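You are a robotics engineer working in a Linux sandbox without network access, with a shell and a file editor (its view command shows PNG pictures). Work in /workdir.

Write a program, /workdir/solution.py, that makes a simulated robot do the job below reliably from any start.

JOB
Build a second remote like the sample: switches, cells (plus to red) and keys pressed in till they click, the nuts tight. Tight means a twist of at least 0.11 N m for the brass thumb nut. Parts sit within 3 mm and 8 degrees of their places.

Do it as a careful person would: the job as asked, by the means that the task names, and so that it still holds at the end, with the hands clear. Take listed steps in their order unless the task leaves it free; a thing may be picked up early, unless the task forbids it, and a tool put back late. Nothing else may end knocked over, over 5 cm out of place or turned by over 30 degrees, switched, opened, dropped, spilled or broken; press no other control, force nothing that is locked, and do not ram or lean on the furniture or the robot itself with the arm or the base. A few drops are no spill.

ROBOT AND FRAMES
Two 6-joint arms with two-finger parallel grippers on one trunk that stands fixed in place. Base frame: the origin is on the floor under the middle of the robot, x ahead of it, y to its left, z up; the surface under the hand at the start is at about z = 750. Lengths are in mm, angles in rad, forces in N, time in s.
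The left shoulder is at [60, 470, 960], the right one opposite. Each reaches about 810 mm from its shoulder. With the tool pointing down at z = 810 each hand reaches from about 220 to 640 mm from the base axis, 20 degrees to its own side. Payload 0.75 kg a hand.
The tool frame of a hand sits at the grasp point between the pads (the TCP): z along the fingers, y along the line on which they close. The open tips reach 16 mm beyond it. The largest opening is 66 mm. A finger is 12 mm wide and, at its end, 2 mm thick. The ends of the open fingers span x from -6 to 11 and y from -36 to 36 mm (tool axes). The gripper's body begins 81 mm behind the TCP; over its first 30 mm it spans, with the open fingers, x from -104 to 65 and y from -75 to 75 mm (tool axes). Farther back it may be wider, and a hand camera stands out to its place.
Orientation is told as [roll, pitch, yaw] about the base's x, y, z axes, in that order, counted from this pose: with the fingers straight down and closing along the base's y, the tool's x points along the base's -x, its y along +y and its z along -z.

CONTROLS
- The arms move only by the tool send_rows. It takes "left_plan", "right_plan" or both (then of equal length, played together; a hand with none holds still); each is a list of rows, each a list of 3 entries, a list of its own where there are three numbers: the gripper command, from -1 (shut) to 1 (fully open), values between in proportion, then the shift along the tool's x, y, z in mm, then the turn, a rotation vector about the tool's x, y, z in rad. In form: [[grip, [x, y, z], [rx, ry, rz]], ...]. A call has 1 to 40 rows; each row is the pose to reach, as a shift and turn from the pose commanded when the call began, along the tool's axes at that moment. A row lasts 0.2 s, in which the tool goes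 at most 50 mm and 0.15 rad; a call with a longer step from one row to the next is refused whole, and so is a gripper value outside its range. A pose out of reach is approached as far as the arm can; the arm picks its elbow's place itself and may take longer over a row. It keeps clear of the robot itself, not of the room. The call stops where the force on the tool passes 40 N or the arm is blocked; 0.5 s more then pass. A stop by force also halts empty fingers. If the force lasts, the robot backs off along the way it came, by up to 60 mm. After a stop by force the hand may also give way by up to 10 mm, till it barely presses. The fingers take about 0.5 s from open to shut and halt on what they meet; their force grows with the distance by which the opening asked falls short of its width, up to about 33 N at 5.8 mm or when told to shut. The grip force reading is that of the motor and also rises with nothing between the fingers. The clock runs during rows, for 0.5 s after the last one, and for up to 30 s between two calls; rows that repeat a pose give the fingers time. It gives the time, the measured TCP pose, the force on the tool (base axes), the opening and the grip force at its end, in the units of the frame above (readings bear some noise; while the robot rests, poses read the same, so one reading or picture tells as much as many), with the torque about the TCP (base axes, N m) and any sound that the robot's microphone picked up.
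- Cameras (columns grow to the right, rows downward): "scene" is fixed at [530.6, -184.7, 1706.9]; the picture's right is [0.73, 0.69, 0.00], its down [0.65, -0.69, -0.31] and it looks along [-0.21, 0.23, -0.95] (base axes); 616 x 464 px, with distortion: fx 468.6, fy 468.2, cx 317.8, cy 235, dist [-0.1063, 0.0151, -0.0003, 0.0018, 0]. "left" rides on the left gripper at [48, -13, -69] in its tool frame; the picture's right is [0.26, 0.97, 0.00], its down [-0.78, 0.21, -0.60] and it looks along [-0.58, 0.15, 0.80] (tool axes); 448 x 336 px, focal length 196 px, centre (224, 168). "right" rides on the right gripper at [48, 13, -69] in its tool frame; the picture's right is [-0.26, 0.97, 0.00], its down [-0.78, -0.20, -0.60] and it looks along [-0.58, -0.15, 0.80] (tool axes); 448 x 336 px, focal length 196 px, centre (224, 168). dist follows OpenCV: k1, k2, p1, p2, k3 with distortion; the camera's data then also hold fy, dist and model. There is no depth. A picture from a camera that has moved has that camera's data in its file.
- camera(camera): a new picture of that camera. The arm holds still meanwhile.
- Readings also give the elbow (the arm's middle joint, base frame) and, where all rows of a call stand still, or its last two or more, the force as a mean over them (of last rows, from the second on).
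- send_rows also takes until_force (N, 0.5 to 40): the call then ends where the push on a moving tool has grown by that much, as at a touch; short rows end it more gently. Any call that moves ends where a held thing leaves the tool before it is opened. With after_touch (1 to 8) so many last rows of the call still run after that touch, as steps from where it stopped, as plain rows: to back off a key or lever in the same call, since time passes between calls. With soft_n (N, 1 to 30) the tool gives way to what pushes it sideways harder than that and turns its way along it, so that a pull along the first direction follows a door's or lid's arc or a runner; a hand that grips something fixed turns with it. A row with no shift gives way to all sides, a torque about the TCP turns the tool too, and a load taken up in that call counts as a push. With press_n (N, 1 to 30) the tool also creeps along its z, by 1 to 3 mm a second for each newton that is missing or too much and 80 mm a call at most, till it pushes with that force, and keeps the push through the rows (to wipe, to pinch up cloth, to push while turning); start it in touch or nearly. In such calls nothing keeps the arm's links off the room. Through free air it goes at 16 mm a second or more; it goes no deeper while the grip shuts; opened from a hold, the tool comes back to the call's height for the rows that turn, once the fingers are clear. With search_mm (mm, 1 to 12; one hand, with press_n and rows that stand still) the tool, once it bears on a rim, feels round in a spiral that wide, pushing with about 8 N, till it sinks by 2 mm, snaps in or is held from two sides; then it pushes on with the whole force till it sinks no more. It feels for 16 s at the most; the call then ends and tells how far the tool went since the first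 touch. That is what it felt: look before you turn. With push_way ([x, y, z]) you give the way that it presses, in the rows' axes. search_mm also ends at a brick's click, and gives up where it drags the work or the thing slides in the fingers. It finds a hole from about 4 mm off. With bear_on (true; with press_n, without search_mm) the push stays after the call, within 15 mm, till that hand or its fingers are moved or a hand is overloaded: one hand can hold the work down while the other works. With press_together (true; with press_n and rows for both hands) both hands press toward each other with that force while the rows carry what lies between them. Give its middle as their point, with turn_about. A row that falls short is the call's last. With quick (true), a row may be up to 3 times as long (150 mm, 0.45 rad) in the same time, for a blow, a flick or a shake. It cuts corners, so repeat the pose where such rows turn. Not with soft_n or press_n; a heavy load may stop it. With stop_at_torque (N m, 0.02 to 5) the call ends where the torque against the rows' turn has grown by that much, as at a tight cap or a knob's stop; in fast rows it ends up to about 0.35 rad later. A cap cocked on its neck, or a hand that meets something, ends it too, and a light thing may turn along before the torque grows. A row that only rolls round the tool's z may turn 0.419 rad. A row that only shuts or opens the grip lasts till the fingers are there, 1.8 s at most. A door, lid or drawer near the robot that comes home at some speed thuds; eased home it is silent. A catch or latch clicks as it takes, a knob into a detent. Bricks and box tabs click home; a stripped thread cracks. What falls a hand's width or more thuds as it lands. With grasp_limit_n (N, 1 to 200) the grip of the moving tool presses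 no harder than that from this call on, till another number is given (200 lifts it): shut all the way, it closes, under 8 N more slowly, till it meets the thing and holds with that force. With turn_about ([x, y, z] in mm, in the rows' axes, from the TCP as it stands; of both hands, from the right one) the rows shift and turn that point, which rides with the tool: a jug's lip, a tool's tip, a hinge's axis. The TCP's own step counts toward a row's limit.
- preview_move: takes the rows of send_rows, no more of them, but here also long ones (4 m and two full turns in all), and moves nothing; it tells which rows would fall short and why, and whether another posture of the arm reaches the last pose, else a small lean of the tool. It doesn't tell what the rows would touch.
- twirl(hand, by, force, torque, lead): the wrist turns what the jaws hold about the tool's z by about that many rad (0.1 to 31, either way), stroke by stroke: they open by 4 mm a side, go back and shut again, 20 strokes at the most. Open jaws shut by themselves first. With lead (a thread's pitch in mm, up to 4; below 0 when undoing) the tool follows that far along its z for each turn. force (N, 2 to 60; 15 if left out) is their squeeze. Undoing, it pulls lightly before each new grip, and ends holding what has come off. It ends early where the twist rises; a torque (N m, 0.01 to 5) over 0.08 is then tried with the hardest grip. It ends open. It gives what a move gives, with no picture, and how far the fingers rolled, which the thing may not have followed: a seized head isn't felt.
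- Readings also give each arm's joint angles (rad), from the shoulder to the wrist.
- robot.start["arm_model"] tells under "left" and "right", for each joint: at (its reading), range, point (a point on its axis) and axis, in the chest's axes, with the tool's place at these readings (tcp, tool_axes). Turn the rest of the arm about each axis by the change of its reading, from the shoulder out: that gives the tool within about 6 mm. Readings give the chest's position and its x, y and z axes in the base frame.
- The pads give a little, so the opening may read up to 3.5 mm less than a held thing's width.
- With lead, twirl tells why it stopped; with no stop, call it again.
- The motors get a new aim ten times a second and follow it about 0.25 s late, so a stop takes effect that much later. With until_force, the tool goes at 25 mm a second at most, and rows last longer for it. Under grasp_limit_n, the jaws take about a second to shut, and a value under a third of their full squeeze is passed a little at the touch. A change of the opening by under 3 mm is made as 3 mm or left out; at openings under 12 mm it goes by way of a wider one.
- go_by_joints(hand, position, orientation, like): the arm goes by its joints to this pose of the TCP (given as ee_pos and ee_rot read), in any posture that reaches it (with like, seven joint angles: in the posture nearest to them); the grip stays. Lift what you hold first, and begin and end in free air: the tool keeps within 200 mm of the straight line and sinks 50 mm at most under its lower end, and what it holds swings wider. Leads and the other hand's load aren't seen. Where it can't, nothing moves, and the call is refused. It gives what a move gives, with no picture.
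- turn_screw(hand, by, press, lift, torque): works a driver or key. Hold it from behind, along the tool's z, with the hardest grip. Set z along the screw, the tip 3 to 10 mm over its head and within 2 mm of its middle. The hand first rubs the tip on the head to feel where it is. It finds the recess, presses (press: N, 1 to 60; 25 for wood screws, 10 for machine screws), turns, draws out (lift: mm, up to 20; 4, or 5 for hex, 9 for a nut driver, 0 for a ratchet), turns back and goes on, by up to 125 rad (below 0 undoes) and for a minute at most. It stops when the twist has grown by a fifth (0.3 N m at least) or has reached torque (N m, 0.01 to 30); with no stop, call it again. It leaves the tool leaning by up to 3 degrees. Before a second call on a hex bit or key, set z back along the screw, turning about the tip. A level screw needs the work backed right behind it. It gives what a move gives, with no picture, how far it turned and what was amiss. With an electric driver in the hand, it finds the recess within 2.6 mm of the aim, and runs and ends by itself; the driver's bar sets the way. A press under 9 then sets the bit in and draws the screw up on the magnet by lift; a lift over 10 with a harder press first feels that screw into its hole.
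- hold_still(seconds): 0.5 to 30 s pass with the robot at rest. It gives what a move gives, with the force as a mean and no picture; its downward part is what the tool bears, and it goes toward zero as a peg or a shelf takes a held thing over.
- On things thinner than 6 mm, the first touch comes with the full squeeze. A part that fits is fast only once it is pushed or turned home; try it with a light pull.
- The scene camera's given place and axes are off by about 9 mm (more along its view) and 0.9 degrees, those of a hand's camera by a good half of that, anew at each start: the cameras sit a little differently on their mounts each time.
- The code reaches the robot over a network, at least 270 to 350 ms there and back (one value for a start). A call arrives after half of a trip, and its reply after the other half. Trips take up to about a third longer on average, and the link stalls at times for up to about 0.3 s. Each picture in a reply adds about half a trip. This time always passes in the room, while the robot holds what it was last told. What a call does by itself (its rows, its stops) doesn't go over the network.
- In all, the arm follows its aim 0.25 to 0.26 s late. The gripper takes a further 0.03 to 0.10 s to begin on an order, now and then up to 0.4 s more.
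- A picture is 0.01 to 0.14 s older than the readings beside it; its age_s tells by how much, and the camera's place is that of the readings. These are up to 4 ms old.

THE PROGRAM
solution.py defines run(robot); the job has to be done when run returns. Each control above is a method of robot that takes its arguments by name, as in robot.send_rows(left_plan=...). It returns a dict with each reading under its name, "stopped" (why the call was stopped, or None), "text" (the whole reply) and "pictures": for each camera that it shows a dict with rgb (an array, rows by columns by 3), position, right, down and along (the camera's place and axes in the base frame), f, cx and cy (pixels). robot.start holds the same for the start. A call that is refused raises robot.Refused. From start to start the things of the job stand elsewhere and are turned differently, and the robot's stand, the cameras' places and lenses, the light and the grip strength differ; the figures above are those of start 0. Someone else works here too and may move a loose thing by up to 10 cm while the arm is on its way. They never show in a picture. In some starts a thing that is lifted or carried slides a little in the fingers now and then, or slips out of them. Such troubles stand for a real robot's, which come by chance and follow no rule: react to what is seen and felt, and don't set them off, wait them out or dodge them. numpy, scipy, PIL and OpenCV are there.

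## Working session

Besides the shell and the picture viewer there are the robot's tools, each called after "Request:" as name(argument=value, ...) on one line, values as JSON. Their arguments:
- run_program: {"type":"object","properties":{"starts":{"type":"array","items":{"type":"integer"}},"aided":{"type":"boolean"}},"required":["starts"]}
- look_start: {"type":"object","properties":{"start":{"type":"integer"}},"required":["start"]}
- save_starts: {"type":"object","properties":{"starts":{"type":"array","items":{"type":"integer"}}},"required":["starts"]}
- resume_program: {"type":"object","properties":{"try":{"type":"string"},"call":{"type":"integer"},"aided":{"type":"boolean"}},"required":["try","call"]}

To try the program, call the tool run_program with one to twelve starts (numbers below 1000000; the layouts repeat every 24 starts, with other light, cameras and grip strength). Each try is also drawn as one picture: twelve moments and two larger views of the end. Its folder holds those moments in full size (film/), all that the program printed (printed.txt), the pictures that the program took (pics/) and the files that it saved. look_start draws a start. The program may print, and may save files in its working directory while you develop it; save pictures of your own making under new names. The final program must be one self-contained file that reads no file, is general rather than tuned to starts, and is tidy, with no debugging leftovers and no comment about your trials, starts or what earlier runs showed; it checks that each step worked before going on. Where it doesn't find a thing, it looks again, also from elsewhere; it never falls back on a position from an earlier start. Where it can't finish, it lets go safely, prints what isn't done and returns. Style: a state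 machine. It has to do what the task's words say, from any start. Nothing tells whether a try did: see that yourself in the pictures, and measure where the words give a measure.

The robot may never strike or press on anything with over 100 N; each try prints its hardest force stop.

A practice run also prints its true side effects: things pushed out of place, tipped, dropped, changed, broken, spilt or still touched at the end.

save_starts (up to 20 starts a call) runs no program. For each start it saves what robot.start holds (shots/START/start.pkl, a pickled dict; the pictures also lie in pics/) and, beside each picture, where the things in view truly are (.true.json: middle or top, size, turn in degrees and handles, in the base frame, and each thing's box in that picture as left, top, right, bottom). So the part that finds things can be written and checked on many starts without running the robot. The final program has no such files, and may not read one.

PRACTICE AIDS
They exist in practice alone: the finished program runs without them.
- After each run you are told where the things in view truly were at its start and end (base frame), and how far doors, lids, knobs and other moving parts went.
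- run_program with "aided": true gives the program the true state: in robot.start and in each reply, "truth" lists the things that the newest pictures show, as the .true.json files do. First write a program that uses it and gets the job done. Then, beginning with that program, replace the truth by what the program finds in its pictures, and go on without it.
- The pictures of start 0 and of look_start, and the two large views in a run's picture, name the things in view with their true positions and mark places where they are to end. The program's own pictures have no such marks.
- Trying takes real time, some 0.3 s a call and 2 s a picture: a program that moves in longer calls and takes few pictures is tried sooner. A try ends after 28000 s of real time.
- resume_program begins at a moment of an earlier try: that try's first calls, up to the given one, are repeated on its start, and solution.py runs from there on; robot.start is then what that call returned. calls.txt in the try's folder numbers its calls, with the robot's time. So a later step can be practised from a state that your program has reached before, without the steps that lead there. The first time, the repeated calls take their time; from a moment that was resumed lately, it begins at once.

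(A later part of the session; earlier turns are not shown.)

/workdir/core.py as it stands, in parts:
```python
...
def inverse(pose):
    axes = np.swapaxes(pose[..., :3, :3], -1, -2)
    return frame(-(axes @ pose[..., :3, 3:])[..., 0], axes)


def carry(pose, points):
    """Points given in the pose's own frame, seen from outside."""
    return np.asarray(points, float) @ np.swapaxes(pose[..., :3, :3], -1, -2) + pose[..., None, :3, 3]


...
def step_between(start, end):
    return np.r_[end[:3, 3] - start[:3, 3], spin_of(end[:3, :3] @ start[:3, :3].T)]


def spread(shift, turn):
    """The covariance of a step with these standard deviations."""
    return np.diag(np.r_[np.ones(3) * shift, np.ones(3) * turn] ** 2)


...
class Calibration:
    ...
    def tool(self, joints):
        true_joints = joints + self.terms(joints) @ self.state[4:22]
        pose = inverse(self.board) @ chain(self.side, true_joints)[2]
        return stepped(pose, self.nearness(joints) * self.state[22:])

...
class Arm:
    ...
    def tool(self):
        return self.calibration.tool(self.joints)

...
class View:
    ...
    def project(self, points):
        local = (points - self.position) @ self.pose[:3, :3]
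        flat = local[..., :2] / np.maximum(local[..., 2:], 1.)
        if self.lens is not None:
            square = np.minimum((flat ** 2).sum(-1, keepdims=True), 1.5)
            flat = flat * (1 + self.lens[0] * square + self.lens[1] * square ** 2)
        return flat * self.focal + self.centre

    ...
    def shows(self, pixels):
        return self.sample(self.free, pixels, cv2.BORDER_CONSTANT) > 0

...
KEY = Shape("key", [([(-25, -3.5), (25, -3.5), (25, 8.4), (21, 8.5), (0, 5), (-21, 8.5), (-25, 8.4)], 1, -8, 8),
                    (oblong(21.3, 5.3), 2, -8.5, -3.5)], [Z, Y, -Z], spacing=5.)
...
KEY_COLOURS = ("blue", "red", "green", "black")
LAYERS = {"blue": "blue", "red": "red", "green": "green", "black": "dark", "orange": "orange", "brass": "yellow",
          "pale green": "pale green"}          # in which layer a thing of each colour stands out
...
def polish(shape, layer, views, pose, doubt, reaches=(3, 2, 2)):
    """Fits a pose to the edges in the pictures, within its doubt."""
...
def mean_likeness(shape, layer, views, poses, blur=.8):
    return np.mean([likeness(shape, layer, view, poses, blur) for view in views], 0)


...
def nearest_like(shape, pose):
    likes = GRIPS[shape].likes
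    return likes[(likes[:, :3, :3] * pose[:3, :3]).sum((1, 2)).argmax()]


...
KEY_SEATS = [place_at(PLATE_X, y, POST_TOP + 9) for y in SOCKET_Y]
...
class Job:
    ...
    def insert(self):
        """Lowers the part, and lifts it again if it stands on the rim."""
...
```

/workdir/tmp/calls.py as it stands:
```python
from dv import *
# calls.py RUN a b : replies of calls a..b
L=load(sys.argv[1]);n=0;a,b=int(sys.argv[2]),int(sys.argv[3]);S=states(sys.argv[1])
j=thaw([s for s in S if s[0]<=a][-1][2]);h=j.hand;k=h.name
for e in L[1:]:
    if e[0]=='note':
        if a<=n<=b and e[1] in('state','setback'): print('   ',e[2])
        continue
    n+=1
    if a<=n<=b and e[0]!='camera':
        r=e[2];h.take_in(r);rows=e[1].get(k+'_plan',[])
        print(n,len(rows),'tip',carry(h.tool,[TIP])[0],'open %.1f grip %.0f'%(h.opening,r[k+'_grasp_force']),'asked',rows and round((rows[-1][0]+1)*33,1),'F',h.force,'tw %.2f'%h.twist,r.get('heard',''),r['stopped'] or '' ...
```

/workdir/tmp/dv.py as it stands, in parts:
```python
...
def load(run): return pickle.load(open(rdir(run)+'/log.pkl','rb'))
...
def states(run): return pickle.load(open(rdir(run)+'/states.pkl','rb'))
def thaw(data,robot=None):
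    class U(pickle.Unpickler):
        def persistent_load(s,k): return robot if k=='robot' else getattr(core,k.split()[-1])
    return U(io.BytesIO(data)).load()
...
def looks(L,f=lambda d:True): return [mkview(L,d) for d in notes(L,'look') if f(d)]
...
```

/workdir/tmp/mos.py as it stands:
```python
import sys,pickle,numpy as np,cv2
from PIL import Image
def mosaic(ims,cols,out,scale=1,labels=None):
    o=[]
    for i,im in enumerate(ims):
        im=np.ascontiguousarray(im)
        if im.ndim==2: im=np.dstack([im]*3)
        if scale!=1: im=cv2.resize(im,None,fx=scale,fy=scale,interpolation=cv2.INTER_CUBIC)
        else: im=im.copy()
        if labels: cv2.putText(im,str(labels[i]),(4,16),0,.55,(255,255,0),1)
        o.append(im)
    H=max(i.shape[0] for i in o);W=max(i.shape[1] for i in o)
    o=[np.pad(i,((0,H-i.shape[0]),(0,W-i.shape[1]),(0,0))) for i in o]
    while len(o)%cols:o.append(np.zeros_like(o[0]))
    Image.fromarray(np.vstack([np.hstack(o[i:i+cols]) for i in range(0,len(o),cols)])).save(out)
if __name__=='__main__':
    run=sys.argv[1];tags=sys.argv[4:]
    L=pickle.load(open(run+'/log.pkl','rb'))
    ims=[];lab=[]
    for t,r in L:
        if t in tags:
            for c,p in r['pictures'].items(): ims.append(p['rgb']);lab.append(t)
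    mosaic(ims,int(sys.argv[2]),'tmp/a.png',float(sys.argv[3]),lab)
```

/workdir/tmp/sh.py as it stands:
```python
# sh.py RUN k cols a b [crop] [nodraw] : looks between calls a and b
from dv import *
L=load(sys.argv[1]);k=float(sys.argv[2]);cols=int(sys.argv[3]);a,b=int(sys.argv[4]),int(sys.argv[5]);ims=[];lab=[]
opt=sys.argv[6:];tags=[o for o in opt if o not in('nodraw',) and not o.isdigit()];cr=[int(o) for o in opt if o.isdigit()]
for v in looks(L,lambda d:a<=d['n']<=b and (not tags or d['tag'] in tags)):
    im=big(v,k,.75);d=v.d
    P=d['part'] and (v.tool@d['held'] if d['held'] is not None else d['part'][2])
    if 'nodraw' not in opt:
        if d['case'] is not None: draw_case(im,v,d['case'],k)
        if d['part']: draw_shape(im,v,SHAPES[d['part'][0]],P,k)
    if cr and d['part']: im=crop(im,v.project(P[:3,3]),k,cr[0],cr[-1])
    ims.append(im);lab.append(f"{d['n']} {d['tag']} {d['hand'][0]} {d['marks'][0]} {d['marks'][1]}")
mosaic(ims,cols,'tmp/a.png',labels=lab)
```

View /workdir/tmp/a.png

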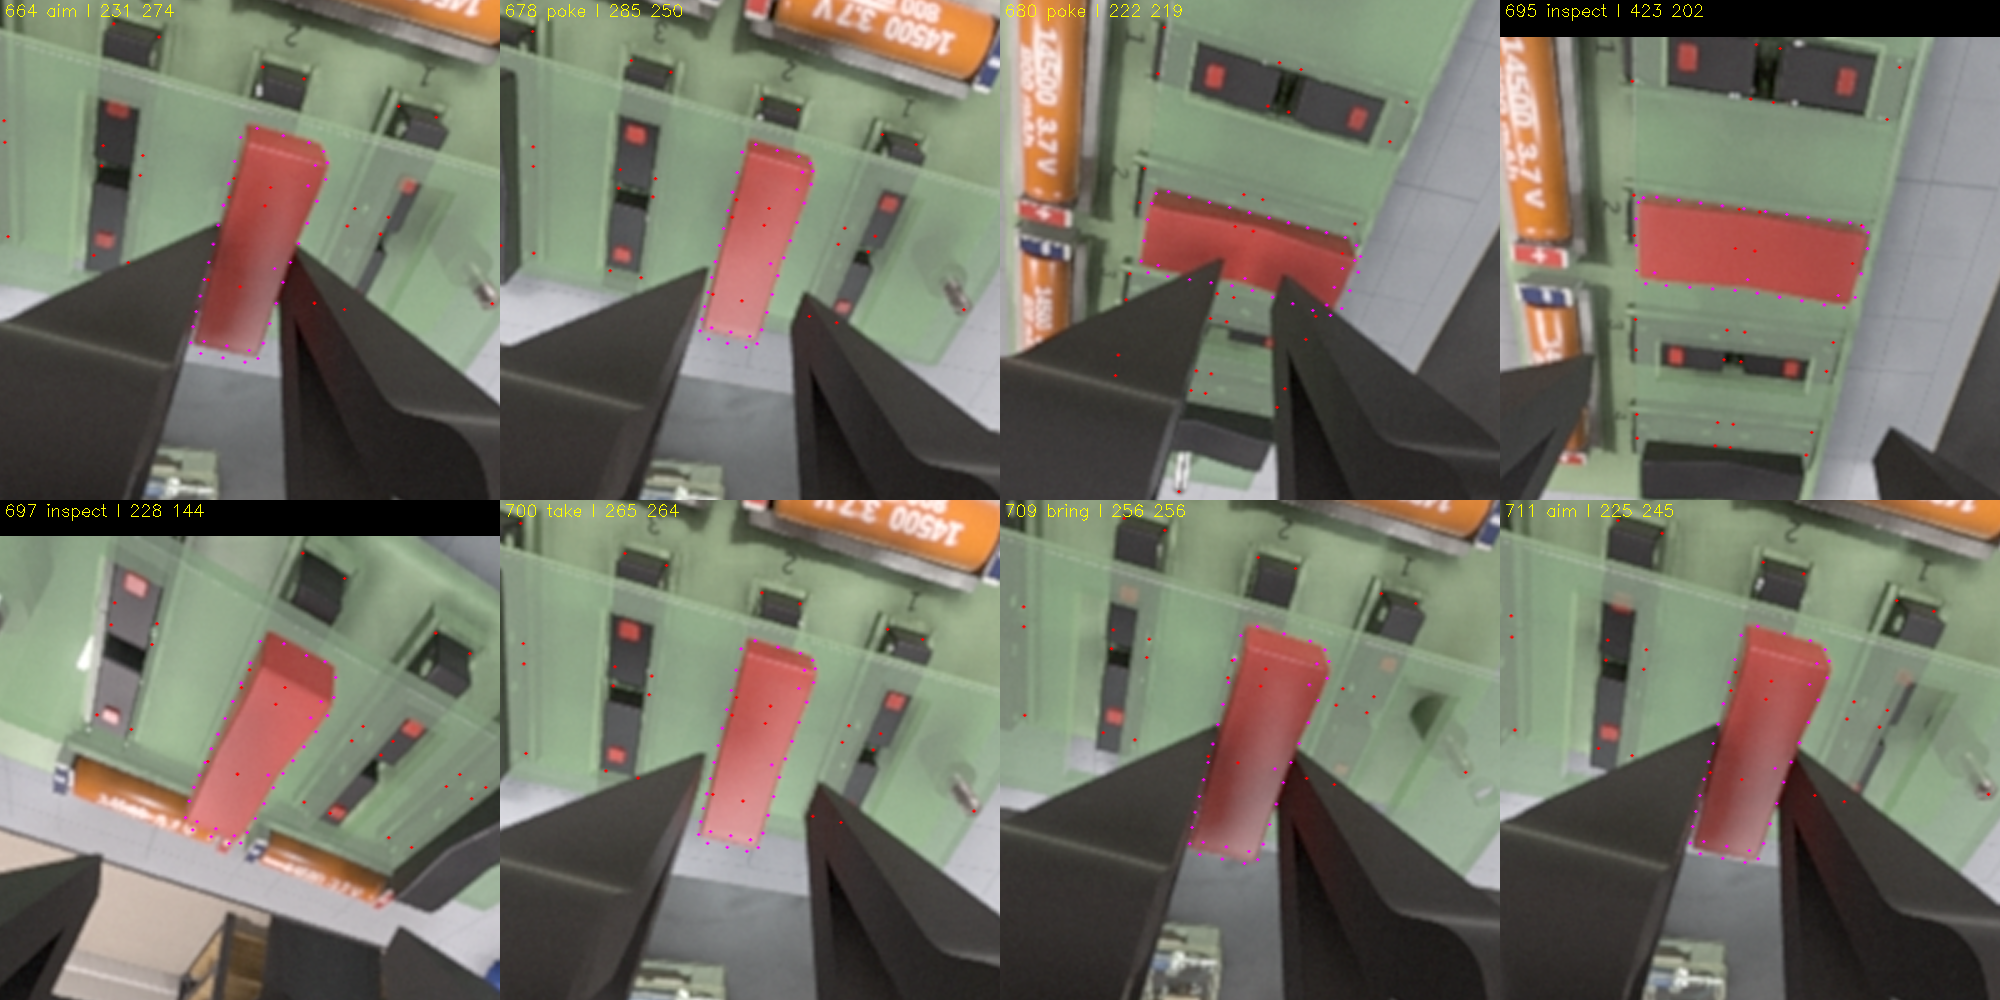

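```bash
cd /workdir; cat > tmp/h31.py <<'EOF'
from dv import *
# key pose in the case frame, from all views in call ranges
run=sys.argv[1];col=sys.argv[2];L=load(run);seat=KEY_SEATS[KEY_COLOURS.index(col)]
for rg in sys.argv[3:]:
    a,b=map(int,rg.split('-'));V=looks(L,lambda d:a<=d['n']<=b and d['case'] is not None and d['marks'][1]>100)
    for v in V: v.pose=inverse(v.d['case'])@v.pose
    V=[v for v in V if v.shows(v.project(carry(seat,KEY.corners))).mean()>.6 and np.linalg.norm(v.position-seat[:3,3])<200]
    P=polish(KEY,LAYERS[col],V,seat,spread(3,.1),(5,4,3,2,2))
    print(rg,len(V),step_between(seat,P)*[1,1,1,57,57,57],mean_likeness(KEY,LAYERS[col],V,P[None]))
EOF
python3 tmp/h31.py 023_start99 red 677-701 721-744 763-783 803-823 842-862 980-1110;python3 tmp/h31.py 023_start99 black 640-700; python3 tmp/h31.py 023_start99 blue 1050-1200;python3 tmp/h31.py 023_start99 green 1010-1200; python3 - <<'EOF'
import sys;sys.path.insert(0,'tmp')
from dv import *
for run in('023_start99','023_start112'):
  S=states(run)
  for n,st,d in S:
    if st in('press','insert'):
        j=thaw(d)
        if j.part.shape is KEY:
            P=inverse(j.bench.case.pose)@j.hand.tool@j.held;s=KEY_SEATS[KEY_COLOURS.index(j.part.colour)];q=step_between(s,P@nearest_like(KEY,inverse(P)@s))
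            print(run,n,st,j.part.colour,j.part.misses,q*[1,1,1,57,57,57],'x->',P[0,0].round(),'seat',j.seat[:3,3]-s[:3,3])
EOF
```

```text
677-701 5 [ 0.26  0.11 -0.03 -4.75 -0.55 -0.51] [0.88]
721-744 5 [ 0.33  0.94 -0.26  2.43  1.66  0.03] [0.89]
763-783 5 [ 0.73 -0.15 -0.53 -3.4   0.88 -0.18] [0.92]
803-823 4 [-0.35  0.64 -1.02 -1.96  0.1   0.03] [0.95]
842-862 4 [-0.34  0.44 -1.11 -4.29  0.18  0.05] [0.93]
980-1110 4 [-0.41  0.98  1.22 -1.82 -1.59  1.18] [0.83]
640-700 7 [ 0.1  -0.36 -1.75 -4.28  0.99 -0.29] [0.81]
1050-1200 6 [-1.44  0.08 -1.85  0.68  1.15  0.03] [0.85]
1010-1200 8 [-1.05 -0.56 -0.75 -2.26 -0.35  0.58] [0.74]
023_start99 633 insert black 0 [-0.35  0.4   6.16  0.18  0.06  0.06] x-> -1.0 seat [-0.12  0.19 -0.04]
023_start99 635 press black 0 [-1.58  0.87  0.99  0.03  0.05  0.11] x-> -1.0 seat [-0.12  0.19 -0.04]
023_start99 659 insert red 0 [-0.56  0.07  7.5   0.13  0.03 -0.02] x-> 1.0 seat [-0.1   0.19 -0.02]
023_start99 668 insert red 1 [-0.74 -0.01  7.05  0.01  0.04 -0.6 ] x-> 1.0 seat [-0.1   0.19 -0.02]
023_start99 670 press red 1 [ 0.07  0.38  1.27 -0.08 -0.16 -0.78] x-> 1.0 seat [-0.1   0.19 -0.02]
023_start99 712 insert red 1 [-0.51  0.78  6.44  0.01 -0.11 -0.31] x-> 1.0 seat [-0.1   0.19 -0.02]
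023_start99 714 press red 1 [ 0.47  0.52  0.45 -0.08 -0.53 -0.54] x-> 1.0 seat [-0.1   0.19 -0.02]
023_start99 754 insert red 1 [-0.49  0.54  6.14 -0.06  0.16 -0.89] x-> 1.0 seat [-0.1   0.19 -0.02]
023_start99 756 press red 1 [ 0.79  0.2   0.24 -0.04 -0.24 -0.84] x-> 1.0 seat [-0.1   0.19 -0.02]
023_start99 794 insert red 1 [-0.54  0.98  5.45 -0.02  0.06 -0.62] x-> -1.0 seat [-0.1   0.19 -0.02]
023_start99 796 press red 1 [-0.66  0.77  0.53  0.11 -0.11 -0.69] x-> -1.0 seat [-0.1   0.19 -0.02]
023_start99 833 insert red 1 [-0.03  0.65  6.92 -0.08 -0.1  -0.81] x-> 1.0 seat [-0.1   0.19 -0.02]
023_start99 835 press red 1 [-3.65  2.26 -0.61  0.34  0.92 -0.76] x-> 1.0 seat [-0.1   0.19 -0.02]
023_start99 876 insert red 1 [ 3.52 -1.49 15.92 -0.37 -1.08 -0.56] x-> 1.0 seat [-0.1   0.19 -0.02]
023_start99 887 insert red 2 [ 3.81 -1.14 13.78 -0.34 -0.96  1.16] x-> 1.0 seat [-0.1   0.19 -0.02]
023_start99 898 insert red 3 [ 3.96  1.06 15.82 -0.22 -1.12 -0.35] x-> 1.0 seat [-0.1   0.19 -0.02]
023_start99 909 insert red 4 [ 0.03 -1.3  10.54 -0.14 -0.3  -1.2 ] x-> 1.0 seat [-0.1   0.19 -0.02]
023_start99 920 insert red 5 [ 2.   -0.82 10.29 -0.11 -0.37  1.53] x-> 1.0 seat [-0.1   0.19 -0.02]
023_start99 931 insert red 6 [ 0.96 -0.5  10.39 -0.29 -0.35 -0.81] x-> 1.0 seat [-0.1   0.19 -0.02]
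023_start99 964 insert red 7 [-0.95 -0.73  7.75  0.1   0.11 -0.73] x-> -1.0 seat [-0.1   0.19 -0.02]
023_start99 973 insert red 8 [ 1.    1.26  6.8  -0.08  0.02  2.05] x-> -1.0 seat [-0.1   0.19 -0.02]
023_start99 975 press red 8 [ 1.8   1.16  1.76  0.11 -0.27  1.8 ] x-> -1.0 seat [-0.1   0.19 -0.02]
023_start99 999 insert blue 0 [-0.49  0.55  7.32  0.09  0.15 -0.11] x-> -1.0 seat [-0.09  0.19 -0.01]
023_start99 1001 press blue 0 [-0.15  0.55  0.33  0.12  0.14 -0.07] x-> -1.0 seat [-0.09  0.19 -0.01]
023_start99 1045 insert green 0 [-0.    0.21  8.58  0.1   0.12  0.14] x-> 1.0 seat [-0.11  0.19 -0.03]
023_start99 1047 press green 0 [ 0.55 -0.21  0.64 -0.15  0.03 -0.2 ] x-> 1.0 seat [-0.11  0.19 -0.03]
023_start112 691 insert red 0 [ 0.35 -0.39  7.84  0.07 -0.22 -0.08] x-> 1.0 seat [-0.08 -0.19 -0.  ]
023_start112 693 press red 0 [-0.36  0.03  0.77  0.07 -0.11 -0.01] x-> 1.0 seat [-0.08 -0.19 -0.  ]
023_start112 720 insert blue 0 [ 0.55 -0.58  7.68 -0.11 -0.05 -0.21] x-> -1.0 seat [-0.07 -0.19 -0.01]
023_start112 728 insert blue 1 [-0.85  0.64  6.68 -0.16 -0.08 -0.79] x-> -1.0 seat [-0.07 -0.19 -0.01]
023_start112 733 insert blue 2 [-0.19 -0.94  7.74  0.16 -0.18  1.  ] x-> -1.0 seat [-0.07 -0.19 -0.01]
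023_start112 741 insert blue 3 [ 0.3   0.37  7.52  0.07  0.11 -0.49] x-> -1.0 seat [-0.07 -0.19 -0.01]
023_start112 747 insert blue 4 [-1.06 -0.15  6.39 -0.15 -0.09 -0.59] x-> -1.0 seat [-0.07 -0.19 -0.01]
023_start112 757 insert blue 5 [ 1.04 -0.61  7.44 -0.06  0.02  1.65] x-> -1.0 seat [-0.07 -0.19 -0.01]
023_start112 763 insert blue 6 [-0.01  0.99  5.96 -0.05  0.13 -0.86] x-> -1.0 seat [-0.07 -0.19 -0.01]
023_start112 794 insert blue 7 [-1.3  -1.11  7.5   0.12  0.12 -0.88] x-> -1.0 seat [-0.07 -0.19 -0.01]
023_start112 796 press blue 7 [ 1.14 -1.84  1.84 -0.25 -0.59 -0.92] x-> -1.0 seat [-0.07 -0.19 -0.01]
023_start112 831 insert blue 7 [-0.18 -1.54  7.66 -0.05 -0.04 -0.7 ] x-> -1.0 seat [-0.07 -0.19 -0.01]
023_start112 840 insert blue 8 [0.72 0.6  8.1  0.03 0.24 1.92] x-> -1.0 seat [-0.07 -0.19 -0.01]
023_start112 842 press blue 8 [ 2.14  0.32  1.97 -0.06 -0.11  1.93] x-> -1.0 seat [-0.07 -0.19 -0.01]
023_start112 970 insert black 0 [ 0.41 -0.63  8.14 -0.12  0.02 -0.11] x-> -1.0 seat [-0.09 -0.19  0.01]
023_start112 972 press black 0 [-0.11  0.5  -0.09 -0.11 -0.21 -0.09] x-> -1.0 seat [-0.09 -0.19  0.01]
023_start112 1017 insert green 0 [-0.35 -0.45  6.99 -0.12  0.05  0.1 ] x-> -1.0 seat [-0.08 -0.19  0.  ]
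023_start112 1019 press green 0 [ 0.32 -0.48  0.28  0.   -0.12  0.05] x-> -1.0 seat [-0.08 -0.19  0.  ]
023_start112 1041 insert blue 8 [ 1.36  0.27  7.61 -0.05 -0.13  2.11] x-> 1.0 seat [-0.07 -0.19 -0.01]
023_start112 1043 press blue 8 [ 0.36  0.5   0.08  0.08 -0.41  1.62] x-> 1.0 seat [-0.07 -0.19 -0.01]
```

```bash
cd /workdir; python3 tmp/calls.py 023_start99 653 672; python3 - <<'EOF'
import sys;sys.path.insert(0,'tmp')
from dv import *
for run in('023_start99','023_start112','023_start113'):
    L=load(run);n=0;st=''
    o=[]
    for e in L[1:]:
        if e[0]=='note':
            if e[1]=='state':st=e[2][1]
            continue
        n+=1
        if e[2].get('heard') and n>480:o.append(f"{n} {st} {e[2]['heard']}")
    print(run,'; '.join(o))
EOF
```

```text
    (653, 'aim')
654 7 tip [22.75 22.26 45.9 ] open 14.8 grip 32 asked 0.0 F [ 0.3 -0.5  1.5] tw -0.00  
656 4 tip [22.88 23.   45.58] open 14.8 grip 32 asked 0.0 F [ 0.8 -0.5 -0.3] tw -0.02  
657 4 tip [21.19 25.09 43.89] open 14.8 grip 32 asked 0.0 F [ 1.1 -1.2  0. ] tw 0.00  
658 4 tip [23.37 24.62 46.77] open 14.8 grip 32 asked 0.0 F [ 0.8 -0.8 -0.9] tw 0.03  
659 4 tip [22.27 25.35 44.94] open 14.8 grip 32 asked 0.0 F [ 0.5 -0.1  0. ] tw 0.02  
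    (659, 'insert')
660 6 tip [22.85 25.27 40.17] open 14.8 grip 32 asked 0.0 F [-2.18  0.65  7.5 ] tw 0.01  
661 1 tip [22.84 25.38 39.27] open 14.8 grip 32 asked 0.0 F [-1.3  0.5  1.6] tw 0.02 snap 
662 6 tip [23.57 24.29 46.1 ] open 14.8 grip 32 asked 0.0 F [ 2.1 -0.7 -0.8] tw 0.03  
    (662, 'aim')
663 4 tip [22.84 25.98 45.25] open 14.8 grip 32 asked 0.0 F [ 2.2 -0.8 -0.3] tw 0.00  
665 4 tip [21.79 26.7  44.36] open 14.8 grip 32 asked 0.0 F [-1.5 -0.6 -0.7] tw 0.02  
666 4 tip [23.58 26.14 45.84] open 14.8 grip 32 asked 0.0 F [-1.5  0.3 -0.7] tw -0.01  
667 4 tip [21.46 26.34 44.43] open 14.8 grip 32 asked 0.0 F [-1.9  0.8 -0.9] tw 0.03  
668 4 tip [21.91 25.71 44.75] open 14.8 grip 32 asked 0.0 F [ 2.2 -0.7 -0.6] tw 0.03  
    (668, 'insert')
669 6 tip [22.41 26.08 39.17] open 14.8 grip 32 asked 0.0 F [-2.86  0.    5.33] tw 0.01  
670 3 tip [22.73 26.08 38.97] open 14.8 grip 32 asked 0.0 F [-0.6  -0.25 13.18] tw -0.02  
    (670, 'press')
671 2 tip [22.86 26.2  39.06] open 14.8 grip 32 asked 0.0 F [ 2.  -2.4 15.8] tw 0.01  
672 2 tip [22.76 26.19 39.16] open 14.8 grip 32 asked 0.0 F [ 3.  -2.1 17.1] tw 0.06  
023_start99 525 poke snap; 583 poke snap; 636 press snap; 661 insert snap; 904 aim pop; 905 aim snap; 923 insert pop; 924 aim snap; 936 recover pop; 977 press snap; 1003 press snap; 1049 press snap
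023_start112 524 poke snap; 576 poke snap; 632 poke snap; 694 press snap; 973 press snap; 1021 press snap; 1044 press snap
023_start113 499 press snap; 733 poke snap; 794 poke snap; 843 insert snap; 890 insert snap; 917 press snap; 1003 press snap
```

```bash
cd /workdir; python3 tmp/sh.py 023_start112 2.5 4 706 865 bring aim poke inspect 500 500
```

```text
(no output)
```

View /workdir/tmp/a.png

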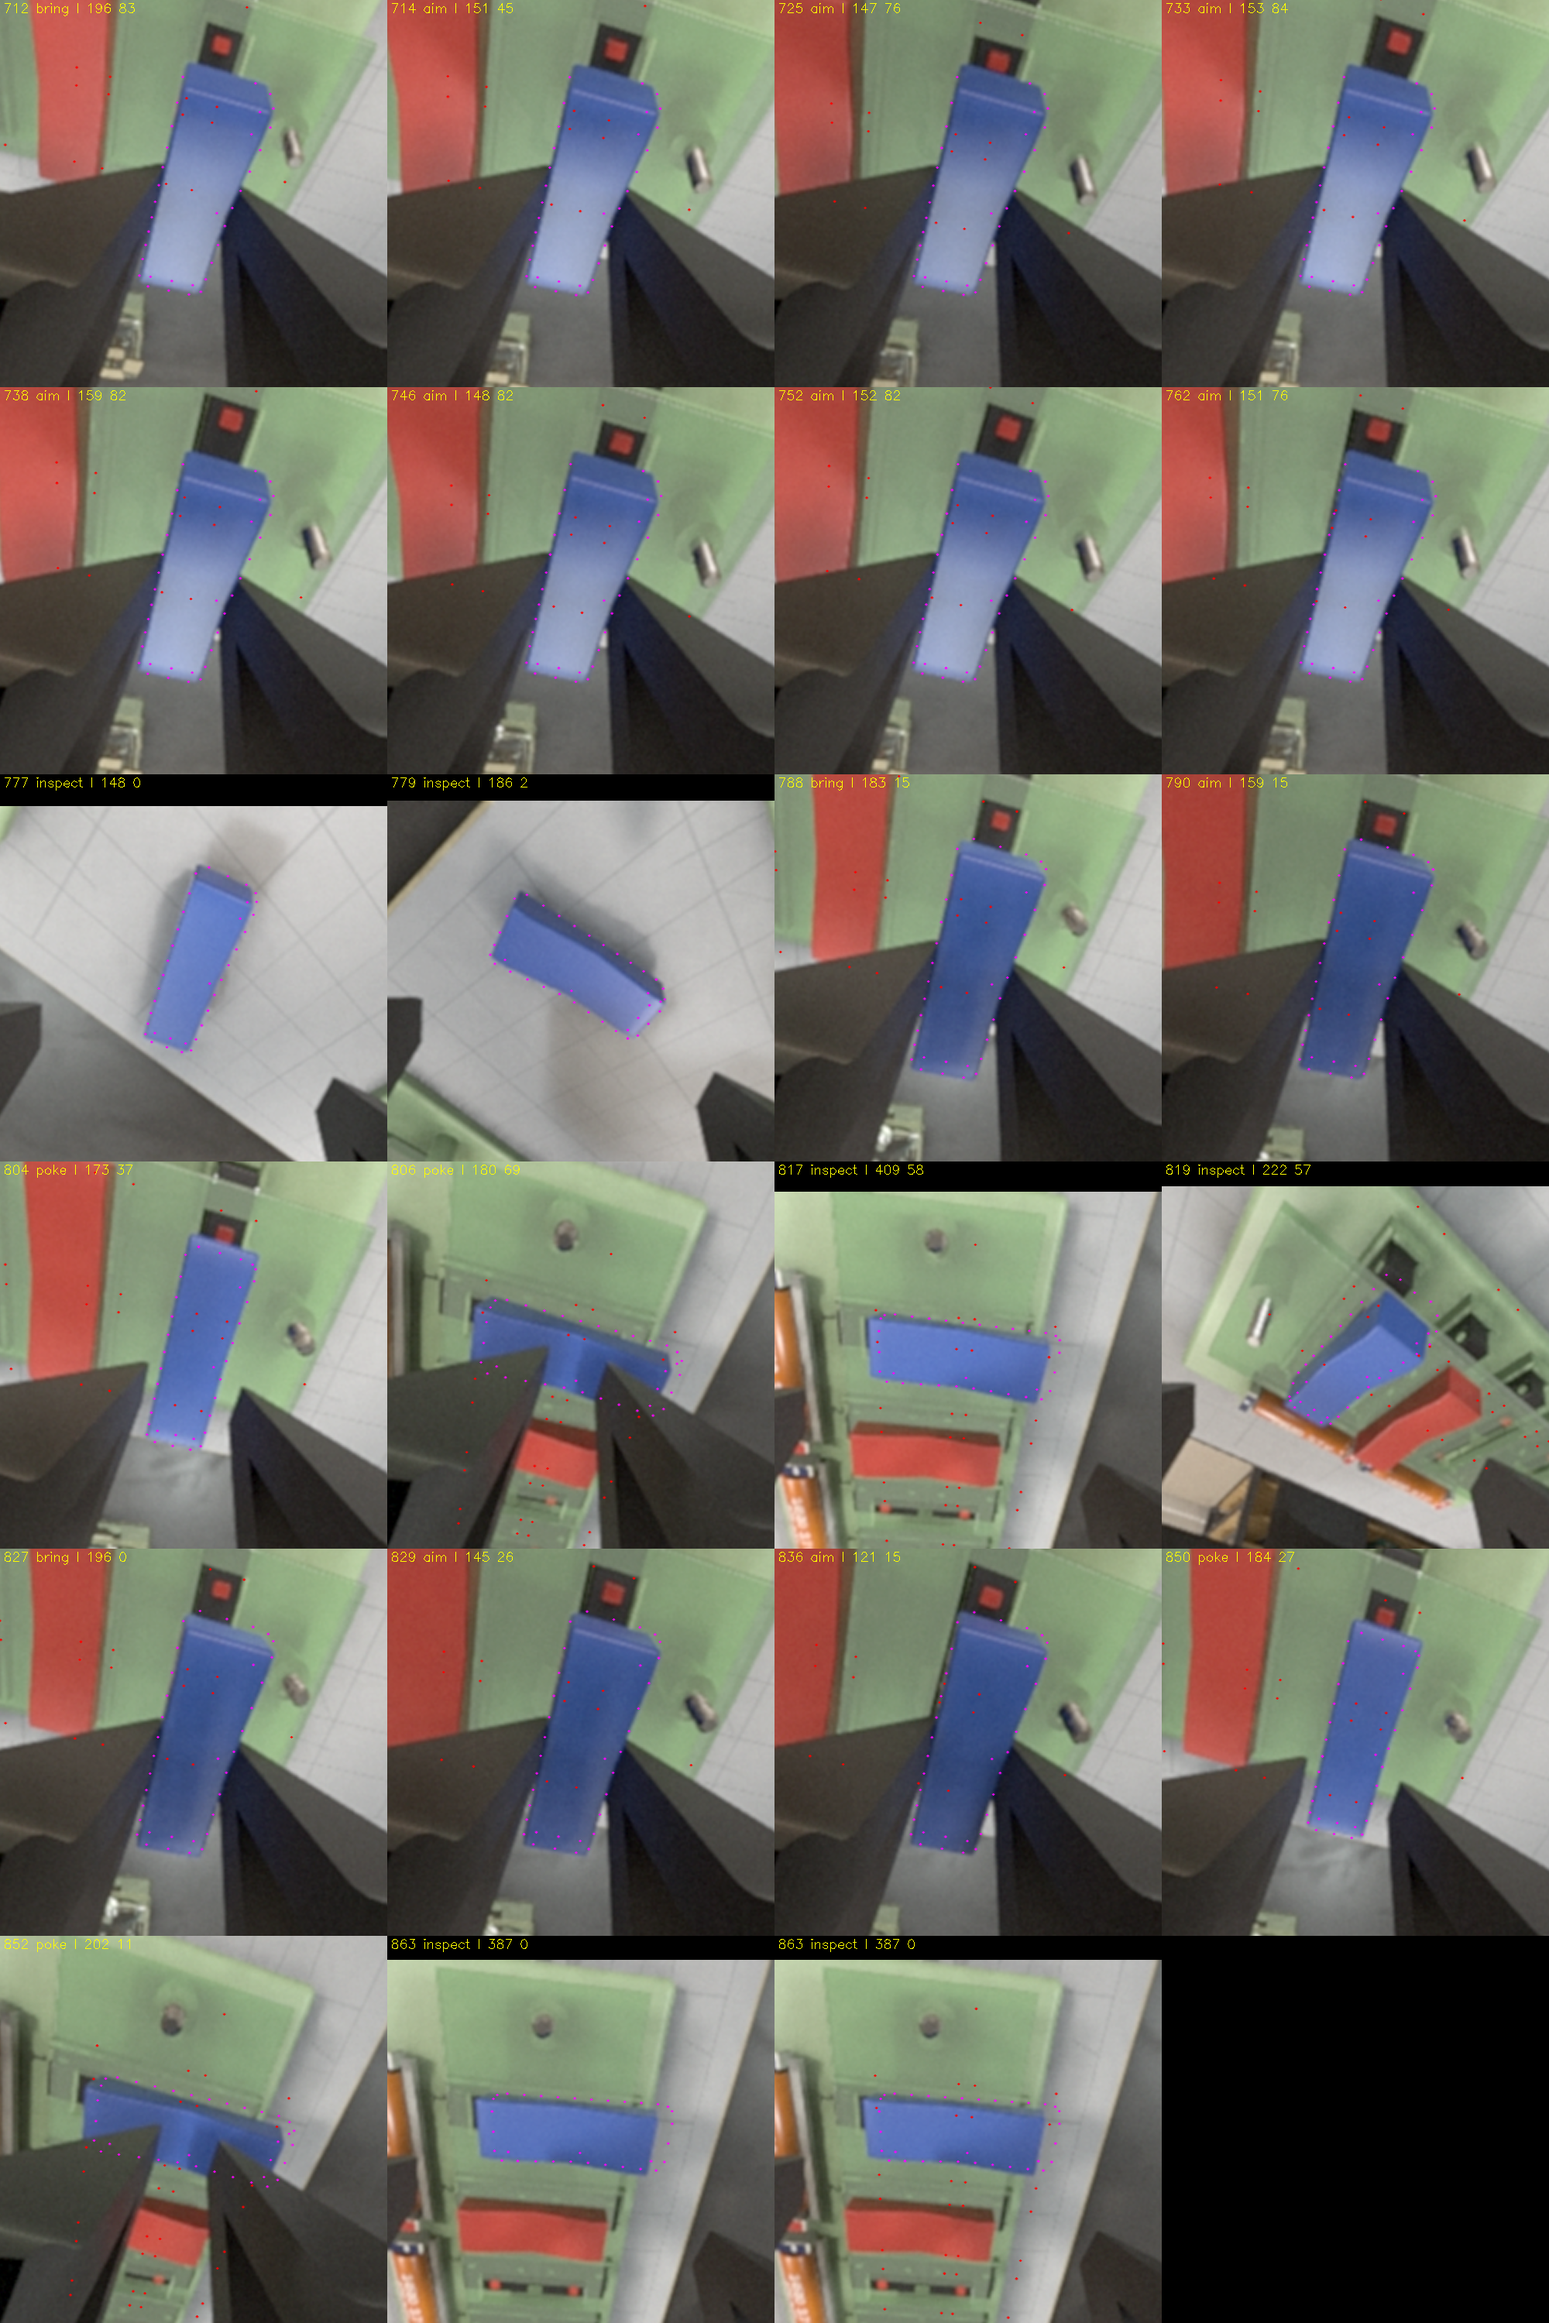

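```bash
cd /workdir; python3 tmp/calls.py 023_start112 691 712; python3 tmp/sh.py 023_start112 1.3 4 683 714
```

```text
691 4 tip [32.04  9.92 46.65] open 14.7 grip 33 asked 0.0 F [-0.5  0.7 -0.9] tw 0.03  
    (691, 'insert')
692 6 tip [30.9  10.5  39.69] open 14.7 grip 32 asked 0.0 F [-2.72  1.72  5.45] tw -0.04  
693 3 tip [31.33 10.33 39.58] open 14.7 grip 33 asked 0.0 F [-1.17  0.77  6.9 ] tw 0.02  
    (693, 'press')
694 2 tip [31.   10.86 38.79] open 14.7 grip 33 asked 0.0 F [ 1.9 -2.   5.3] tw 0.01 snap 
    (694, 'release')
695 1 tip [30.93 11.   38.68] open 14.7 grip 33 asked 0.0 F [-0.4  1.5  1.7] tw -0.04  
696 2 tip [30.94 10.44 38.68] open 20.6 grip 0 asked 20.5 F [ 0.54 -0.32 -0.41] tw 0.02  
697 8 tip [31.16  9.64 62.22] open 20.6 grip 0 asked 20.5 F [-0.3 -0.1 -1. ] tw -0.01  
    (697, 'record')
    (697, 'choose')
    (697, 'inspect')
698 19 tip [ -20.32 -212.61   52.26] open 65.8 grip 0 asked 66.0 F [-1.9  0.7 -0.1] tw -0.02  
700 15 tip [ -19.71 -225.84   52.38] open 65.8 grip 0 asked 66.0 F [-1.9  2.7  0.7] tw 0.02  
    (701, 'take')
702 11 tip [ -15.26 -225.38   26.76] open 24.5 grip 0 asked 25.0 F [ 2.1 -3.3 -0.7] tw -0.02  
704 5 tip [ -15.23 -227.16   18.68] open 24.5 grip 0 asked 25.0 F [ 1.6 -3.1 -0.4] tw 0.02  
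705 4 tip [ -16.64 -225.79   10.64] open 24.5 grip 0 asked 25.0 F [-0.4 -0.7 -1.4] tw -0.03  
706 4 tip [ -16.9  -225.12   13.71] open 24.5 grip 0 asked 25.0 F [ 0.8 -1.5 -0.6] tw 0.03  
707 6 tip [ -16.5  -225.6     5.94] open 24.5 grip 0 asked 25.0 F [ 4.6 -5.6 -1.6] tw -0.00  
708 4 tip [ -16.3  -224.9     6.14] open 24.5 grip 0 asked 25.0 F [-0.8  1.8 -0.7] tw -0.06  
709 3 tip [ -16.59 -225.34    6.34] open 14.7 grip 33 asked 0.0 F [ 1.2  -1.76 -0.02] tw -0.05  
710 7 tip [ -16.56 -225.11   26.8 ] open 14.7 grip 33 asked 0.0 F [ 0.7  0.4 -0.5] tw 0.01  
    (710, 'bring')
711 16 tip [33.99 44.2  64.78] open 14.7 grip 33 asked 0.0 F [-0.4  0.7 -0.9] tw 0.00  
    (712, 'aim')
```

View /workdir/tmp/a.png

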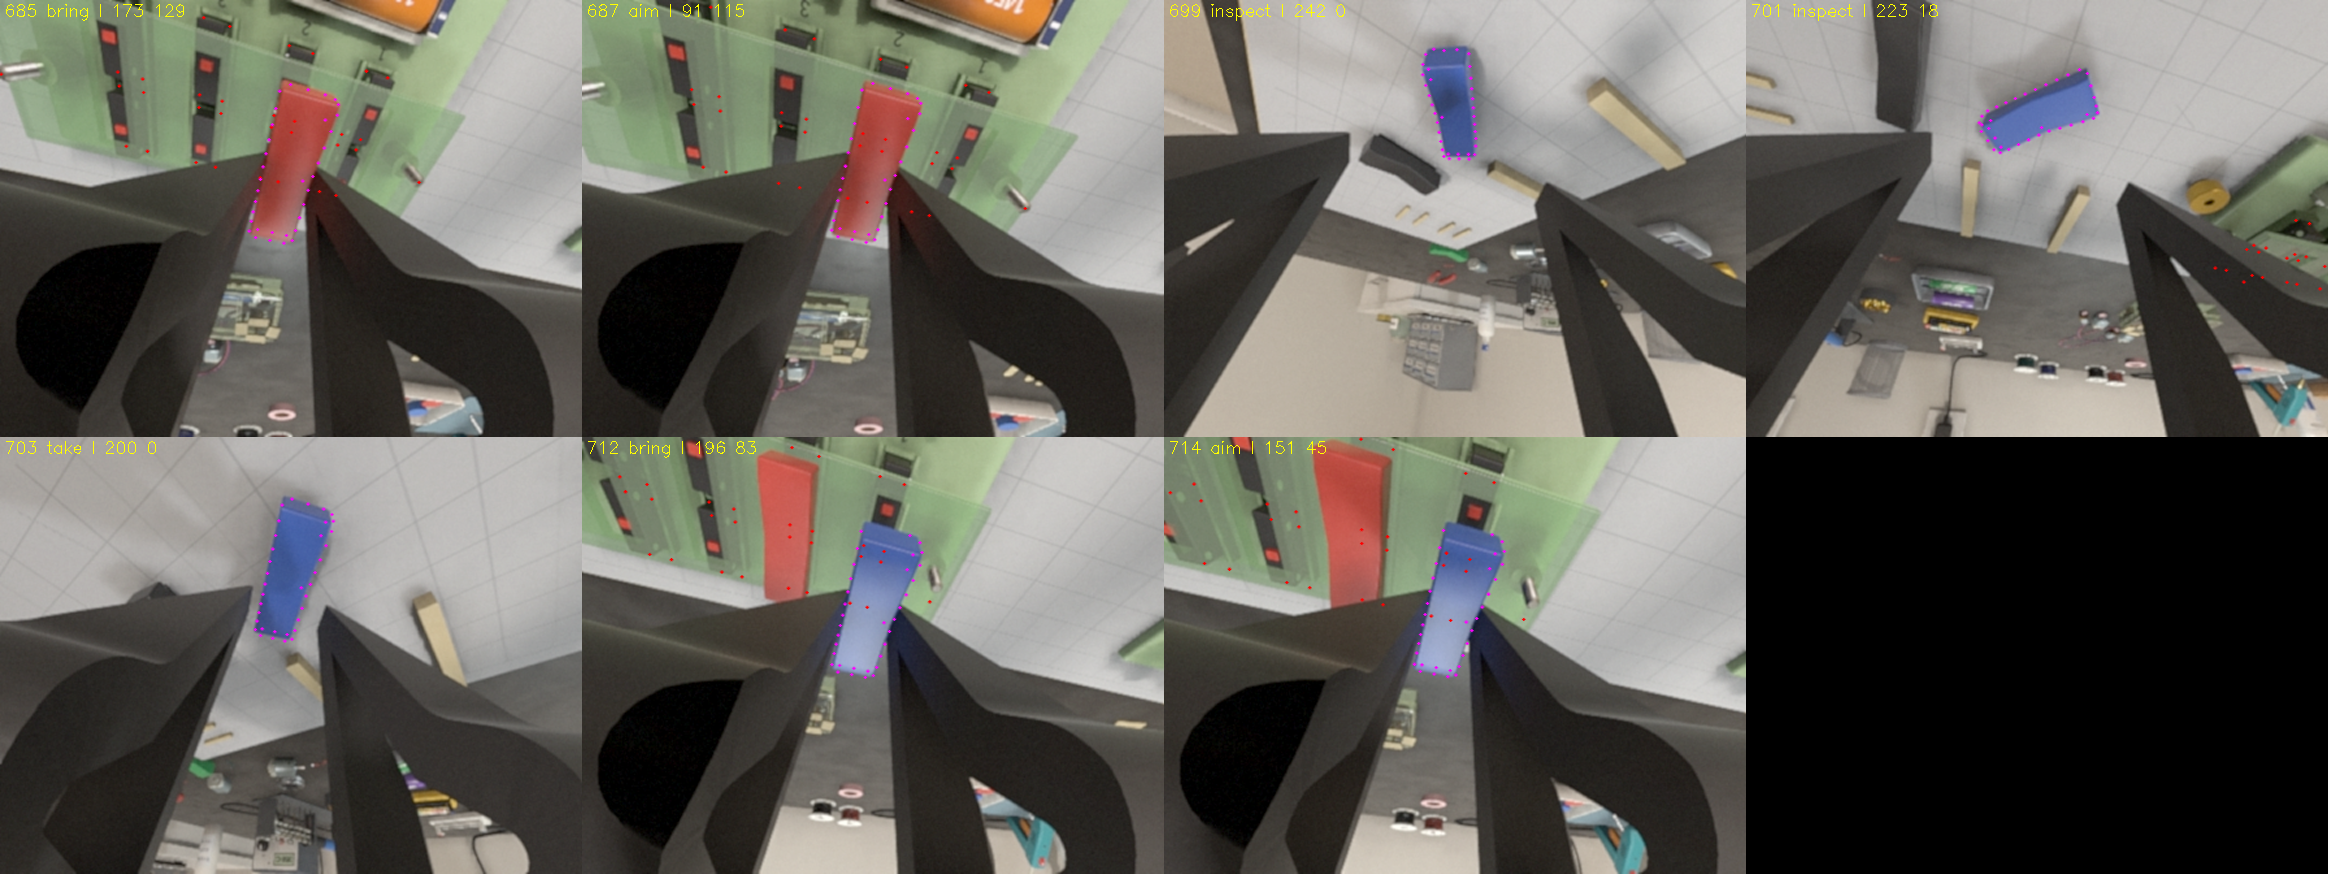

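```bash
cd /workdir; python3 tmp/h30.py 023 cell all; python3 tmp/sh.py 023_start113 2.5 4 500 735 aim poke 500 500
```

```text
102 552 r lean 0.00 w14 9.7/-1 -> recover NOSNAP
102 582 l lean 0.01 w14 6.7/2 rel 6.8/-0 6.8/-0 POKE 26.9/6 24.4/5* -> record 
102 634 l lean 0.00 w14 6.3/2 rel 6.4/-0 6.4/-0 POKE 25.5/6* -> record 
105 547 r lean 0.00 w14 8.5/-2 -> recover NOSNAP
105 579 l lean 0.00 w14 5.8/2 rel 6.0/-1 6.1/-1 POKE 24.6/6* -> record 
105 632 l lean 0.00 w14 5.5/3 rel 5.7/-1 5.8/-1 POKE 25.9/6 23.2/12* -> record 
106 607 l lean 0.26 w14 7.4/10 rel 7.5/1 7.6/-0 POKE 29.5/9 28.8/9 28.3/16 28.2/23 28.0/28 27.6/33 28.5/6 -> recover NOSNAP
106 647 l lean 0.00 w14 6.2/3 rel 6.4/-2 6.7/-1 POKE 29.1/10 29.1/11 28.8/17 28.7/20 28.5/26 28.1/29 -> recover NOSNAP
106 752 l lean 0.00 w14 6.6/2 rel 7.1/-2 7.4/-0 POKE 30.8/15 30.7/15 30.8/15 30.5/23 30.4/27 29.7/30 -> recover NOSNAP
106 792 l lean 0.01 w14 8.0/1 rel 8.0/-1 8.4/-1 POKE 28.2/6 26.3/6 23.7/16* -> record 
106 861 l lean 0.00 w14 6.6/2 rel 6.7/-0 6.7/-1 POKE 26.6/6 25.0/5* -> record 
108 509 l lean 0.11 w14 3.5/4 rel 3.5/0 3.5/-1 POKE 23.4/6* -> record 
108 568 l lean 0.09 w14 5.7/2 rel 5.6/0 5.6/-1 POKE 26.6/6 24.7/6* -> record 
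112 564 l lean 0.08 w14 6.5/2 rel 6.6/0 6.5/-0 POKE 26.7/6 23.2/17* -> record 
112 619 l lean 0.09 w14 6.9/3 rel 6.8/-0 6.8/-0 POKE 25.0/5* -> record 
113 523 r lean 0.00 w14 6.8/-1 rel 7.8/-0 8.6/0 POKE 30.5/16 30.6/15 30.6/18 30.5/24 30.4/31 30.3/33 -> recover NOSNAP
113 566 r lean 0.00 w14 6.9/-0 rel 6.8/0 6.7/0 POKE 31.0/12 30.8/15 30.8/17 30.6/24 30.6/29 30.5/33 -> recover NOSNAP
113 609 r lean 0.00 w14 6.6/4 rel 7.3/-1 7.6/-0 POKE 31.1/17 31.1/13 31.1/15 30.5/24 30.4/29 30.3/32 -> recover NOSNAP
113 648 r lean 0.00 w14 6.3/4 rel 6.4/-0 6.5/-1 POKE 30.9/17 30.9/16 31.0/15 30.7/21 30.6/29 30.5/35 -> recover NOSNAP
113 693 r lean 0.00 w14 8.4/0 -> recover NOSNAP
113 722 l lean 0.00 w14 8.0/0 rel 7.9/-1 8.1/-1 POKE 27.8/6 23.5/15* -> record 
113 783 l lean 0.00 w14 7.2/2 rel 7.1/-1 7.3/-1 POKE 23.3/14* -> record 
99 515 l lean 0.09 w14 4.8/3 rel 5.3/-2 5.5/-1 POKE 25.4/6* -> record 
99 572 l lean 0.09 w14 6.4/3 rel 7.2/0 7.4/-0 POKE 25.4/6* -> record 
```

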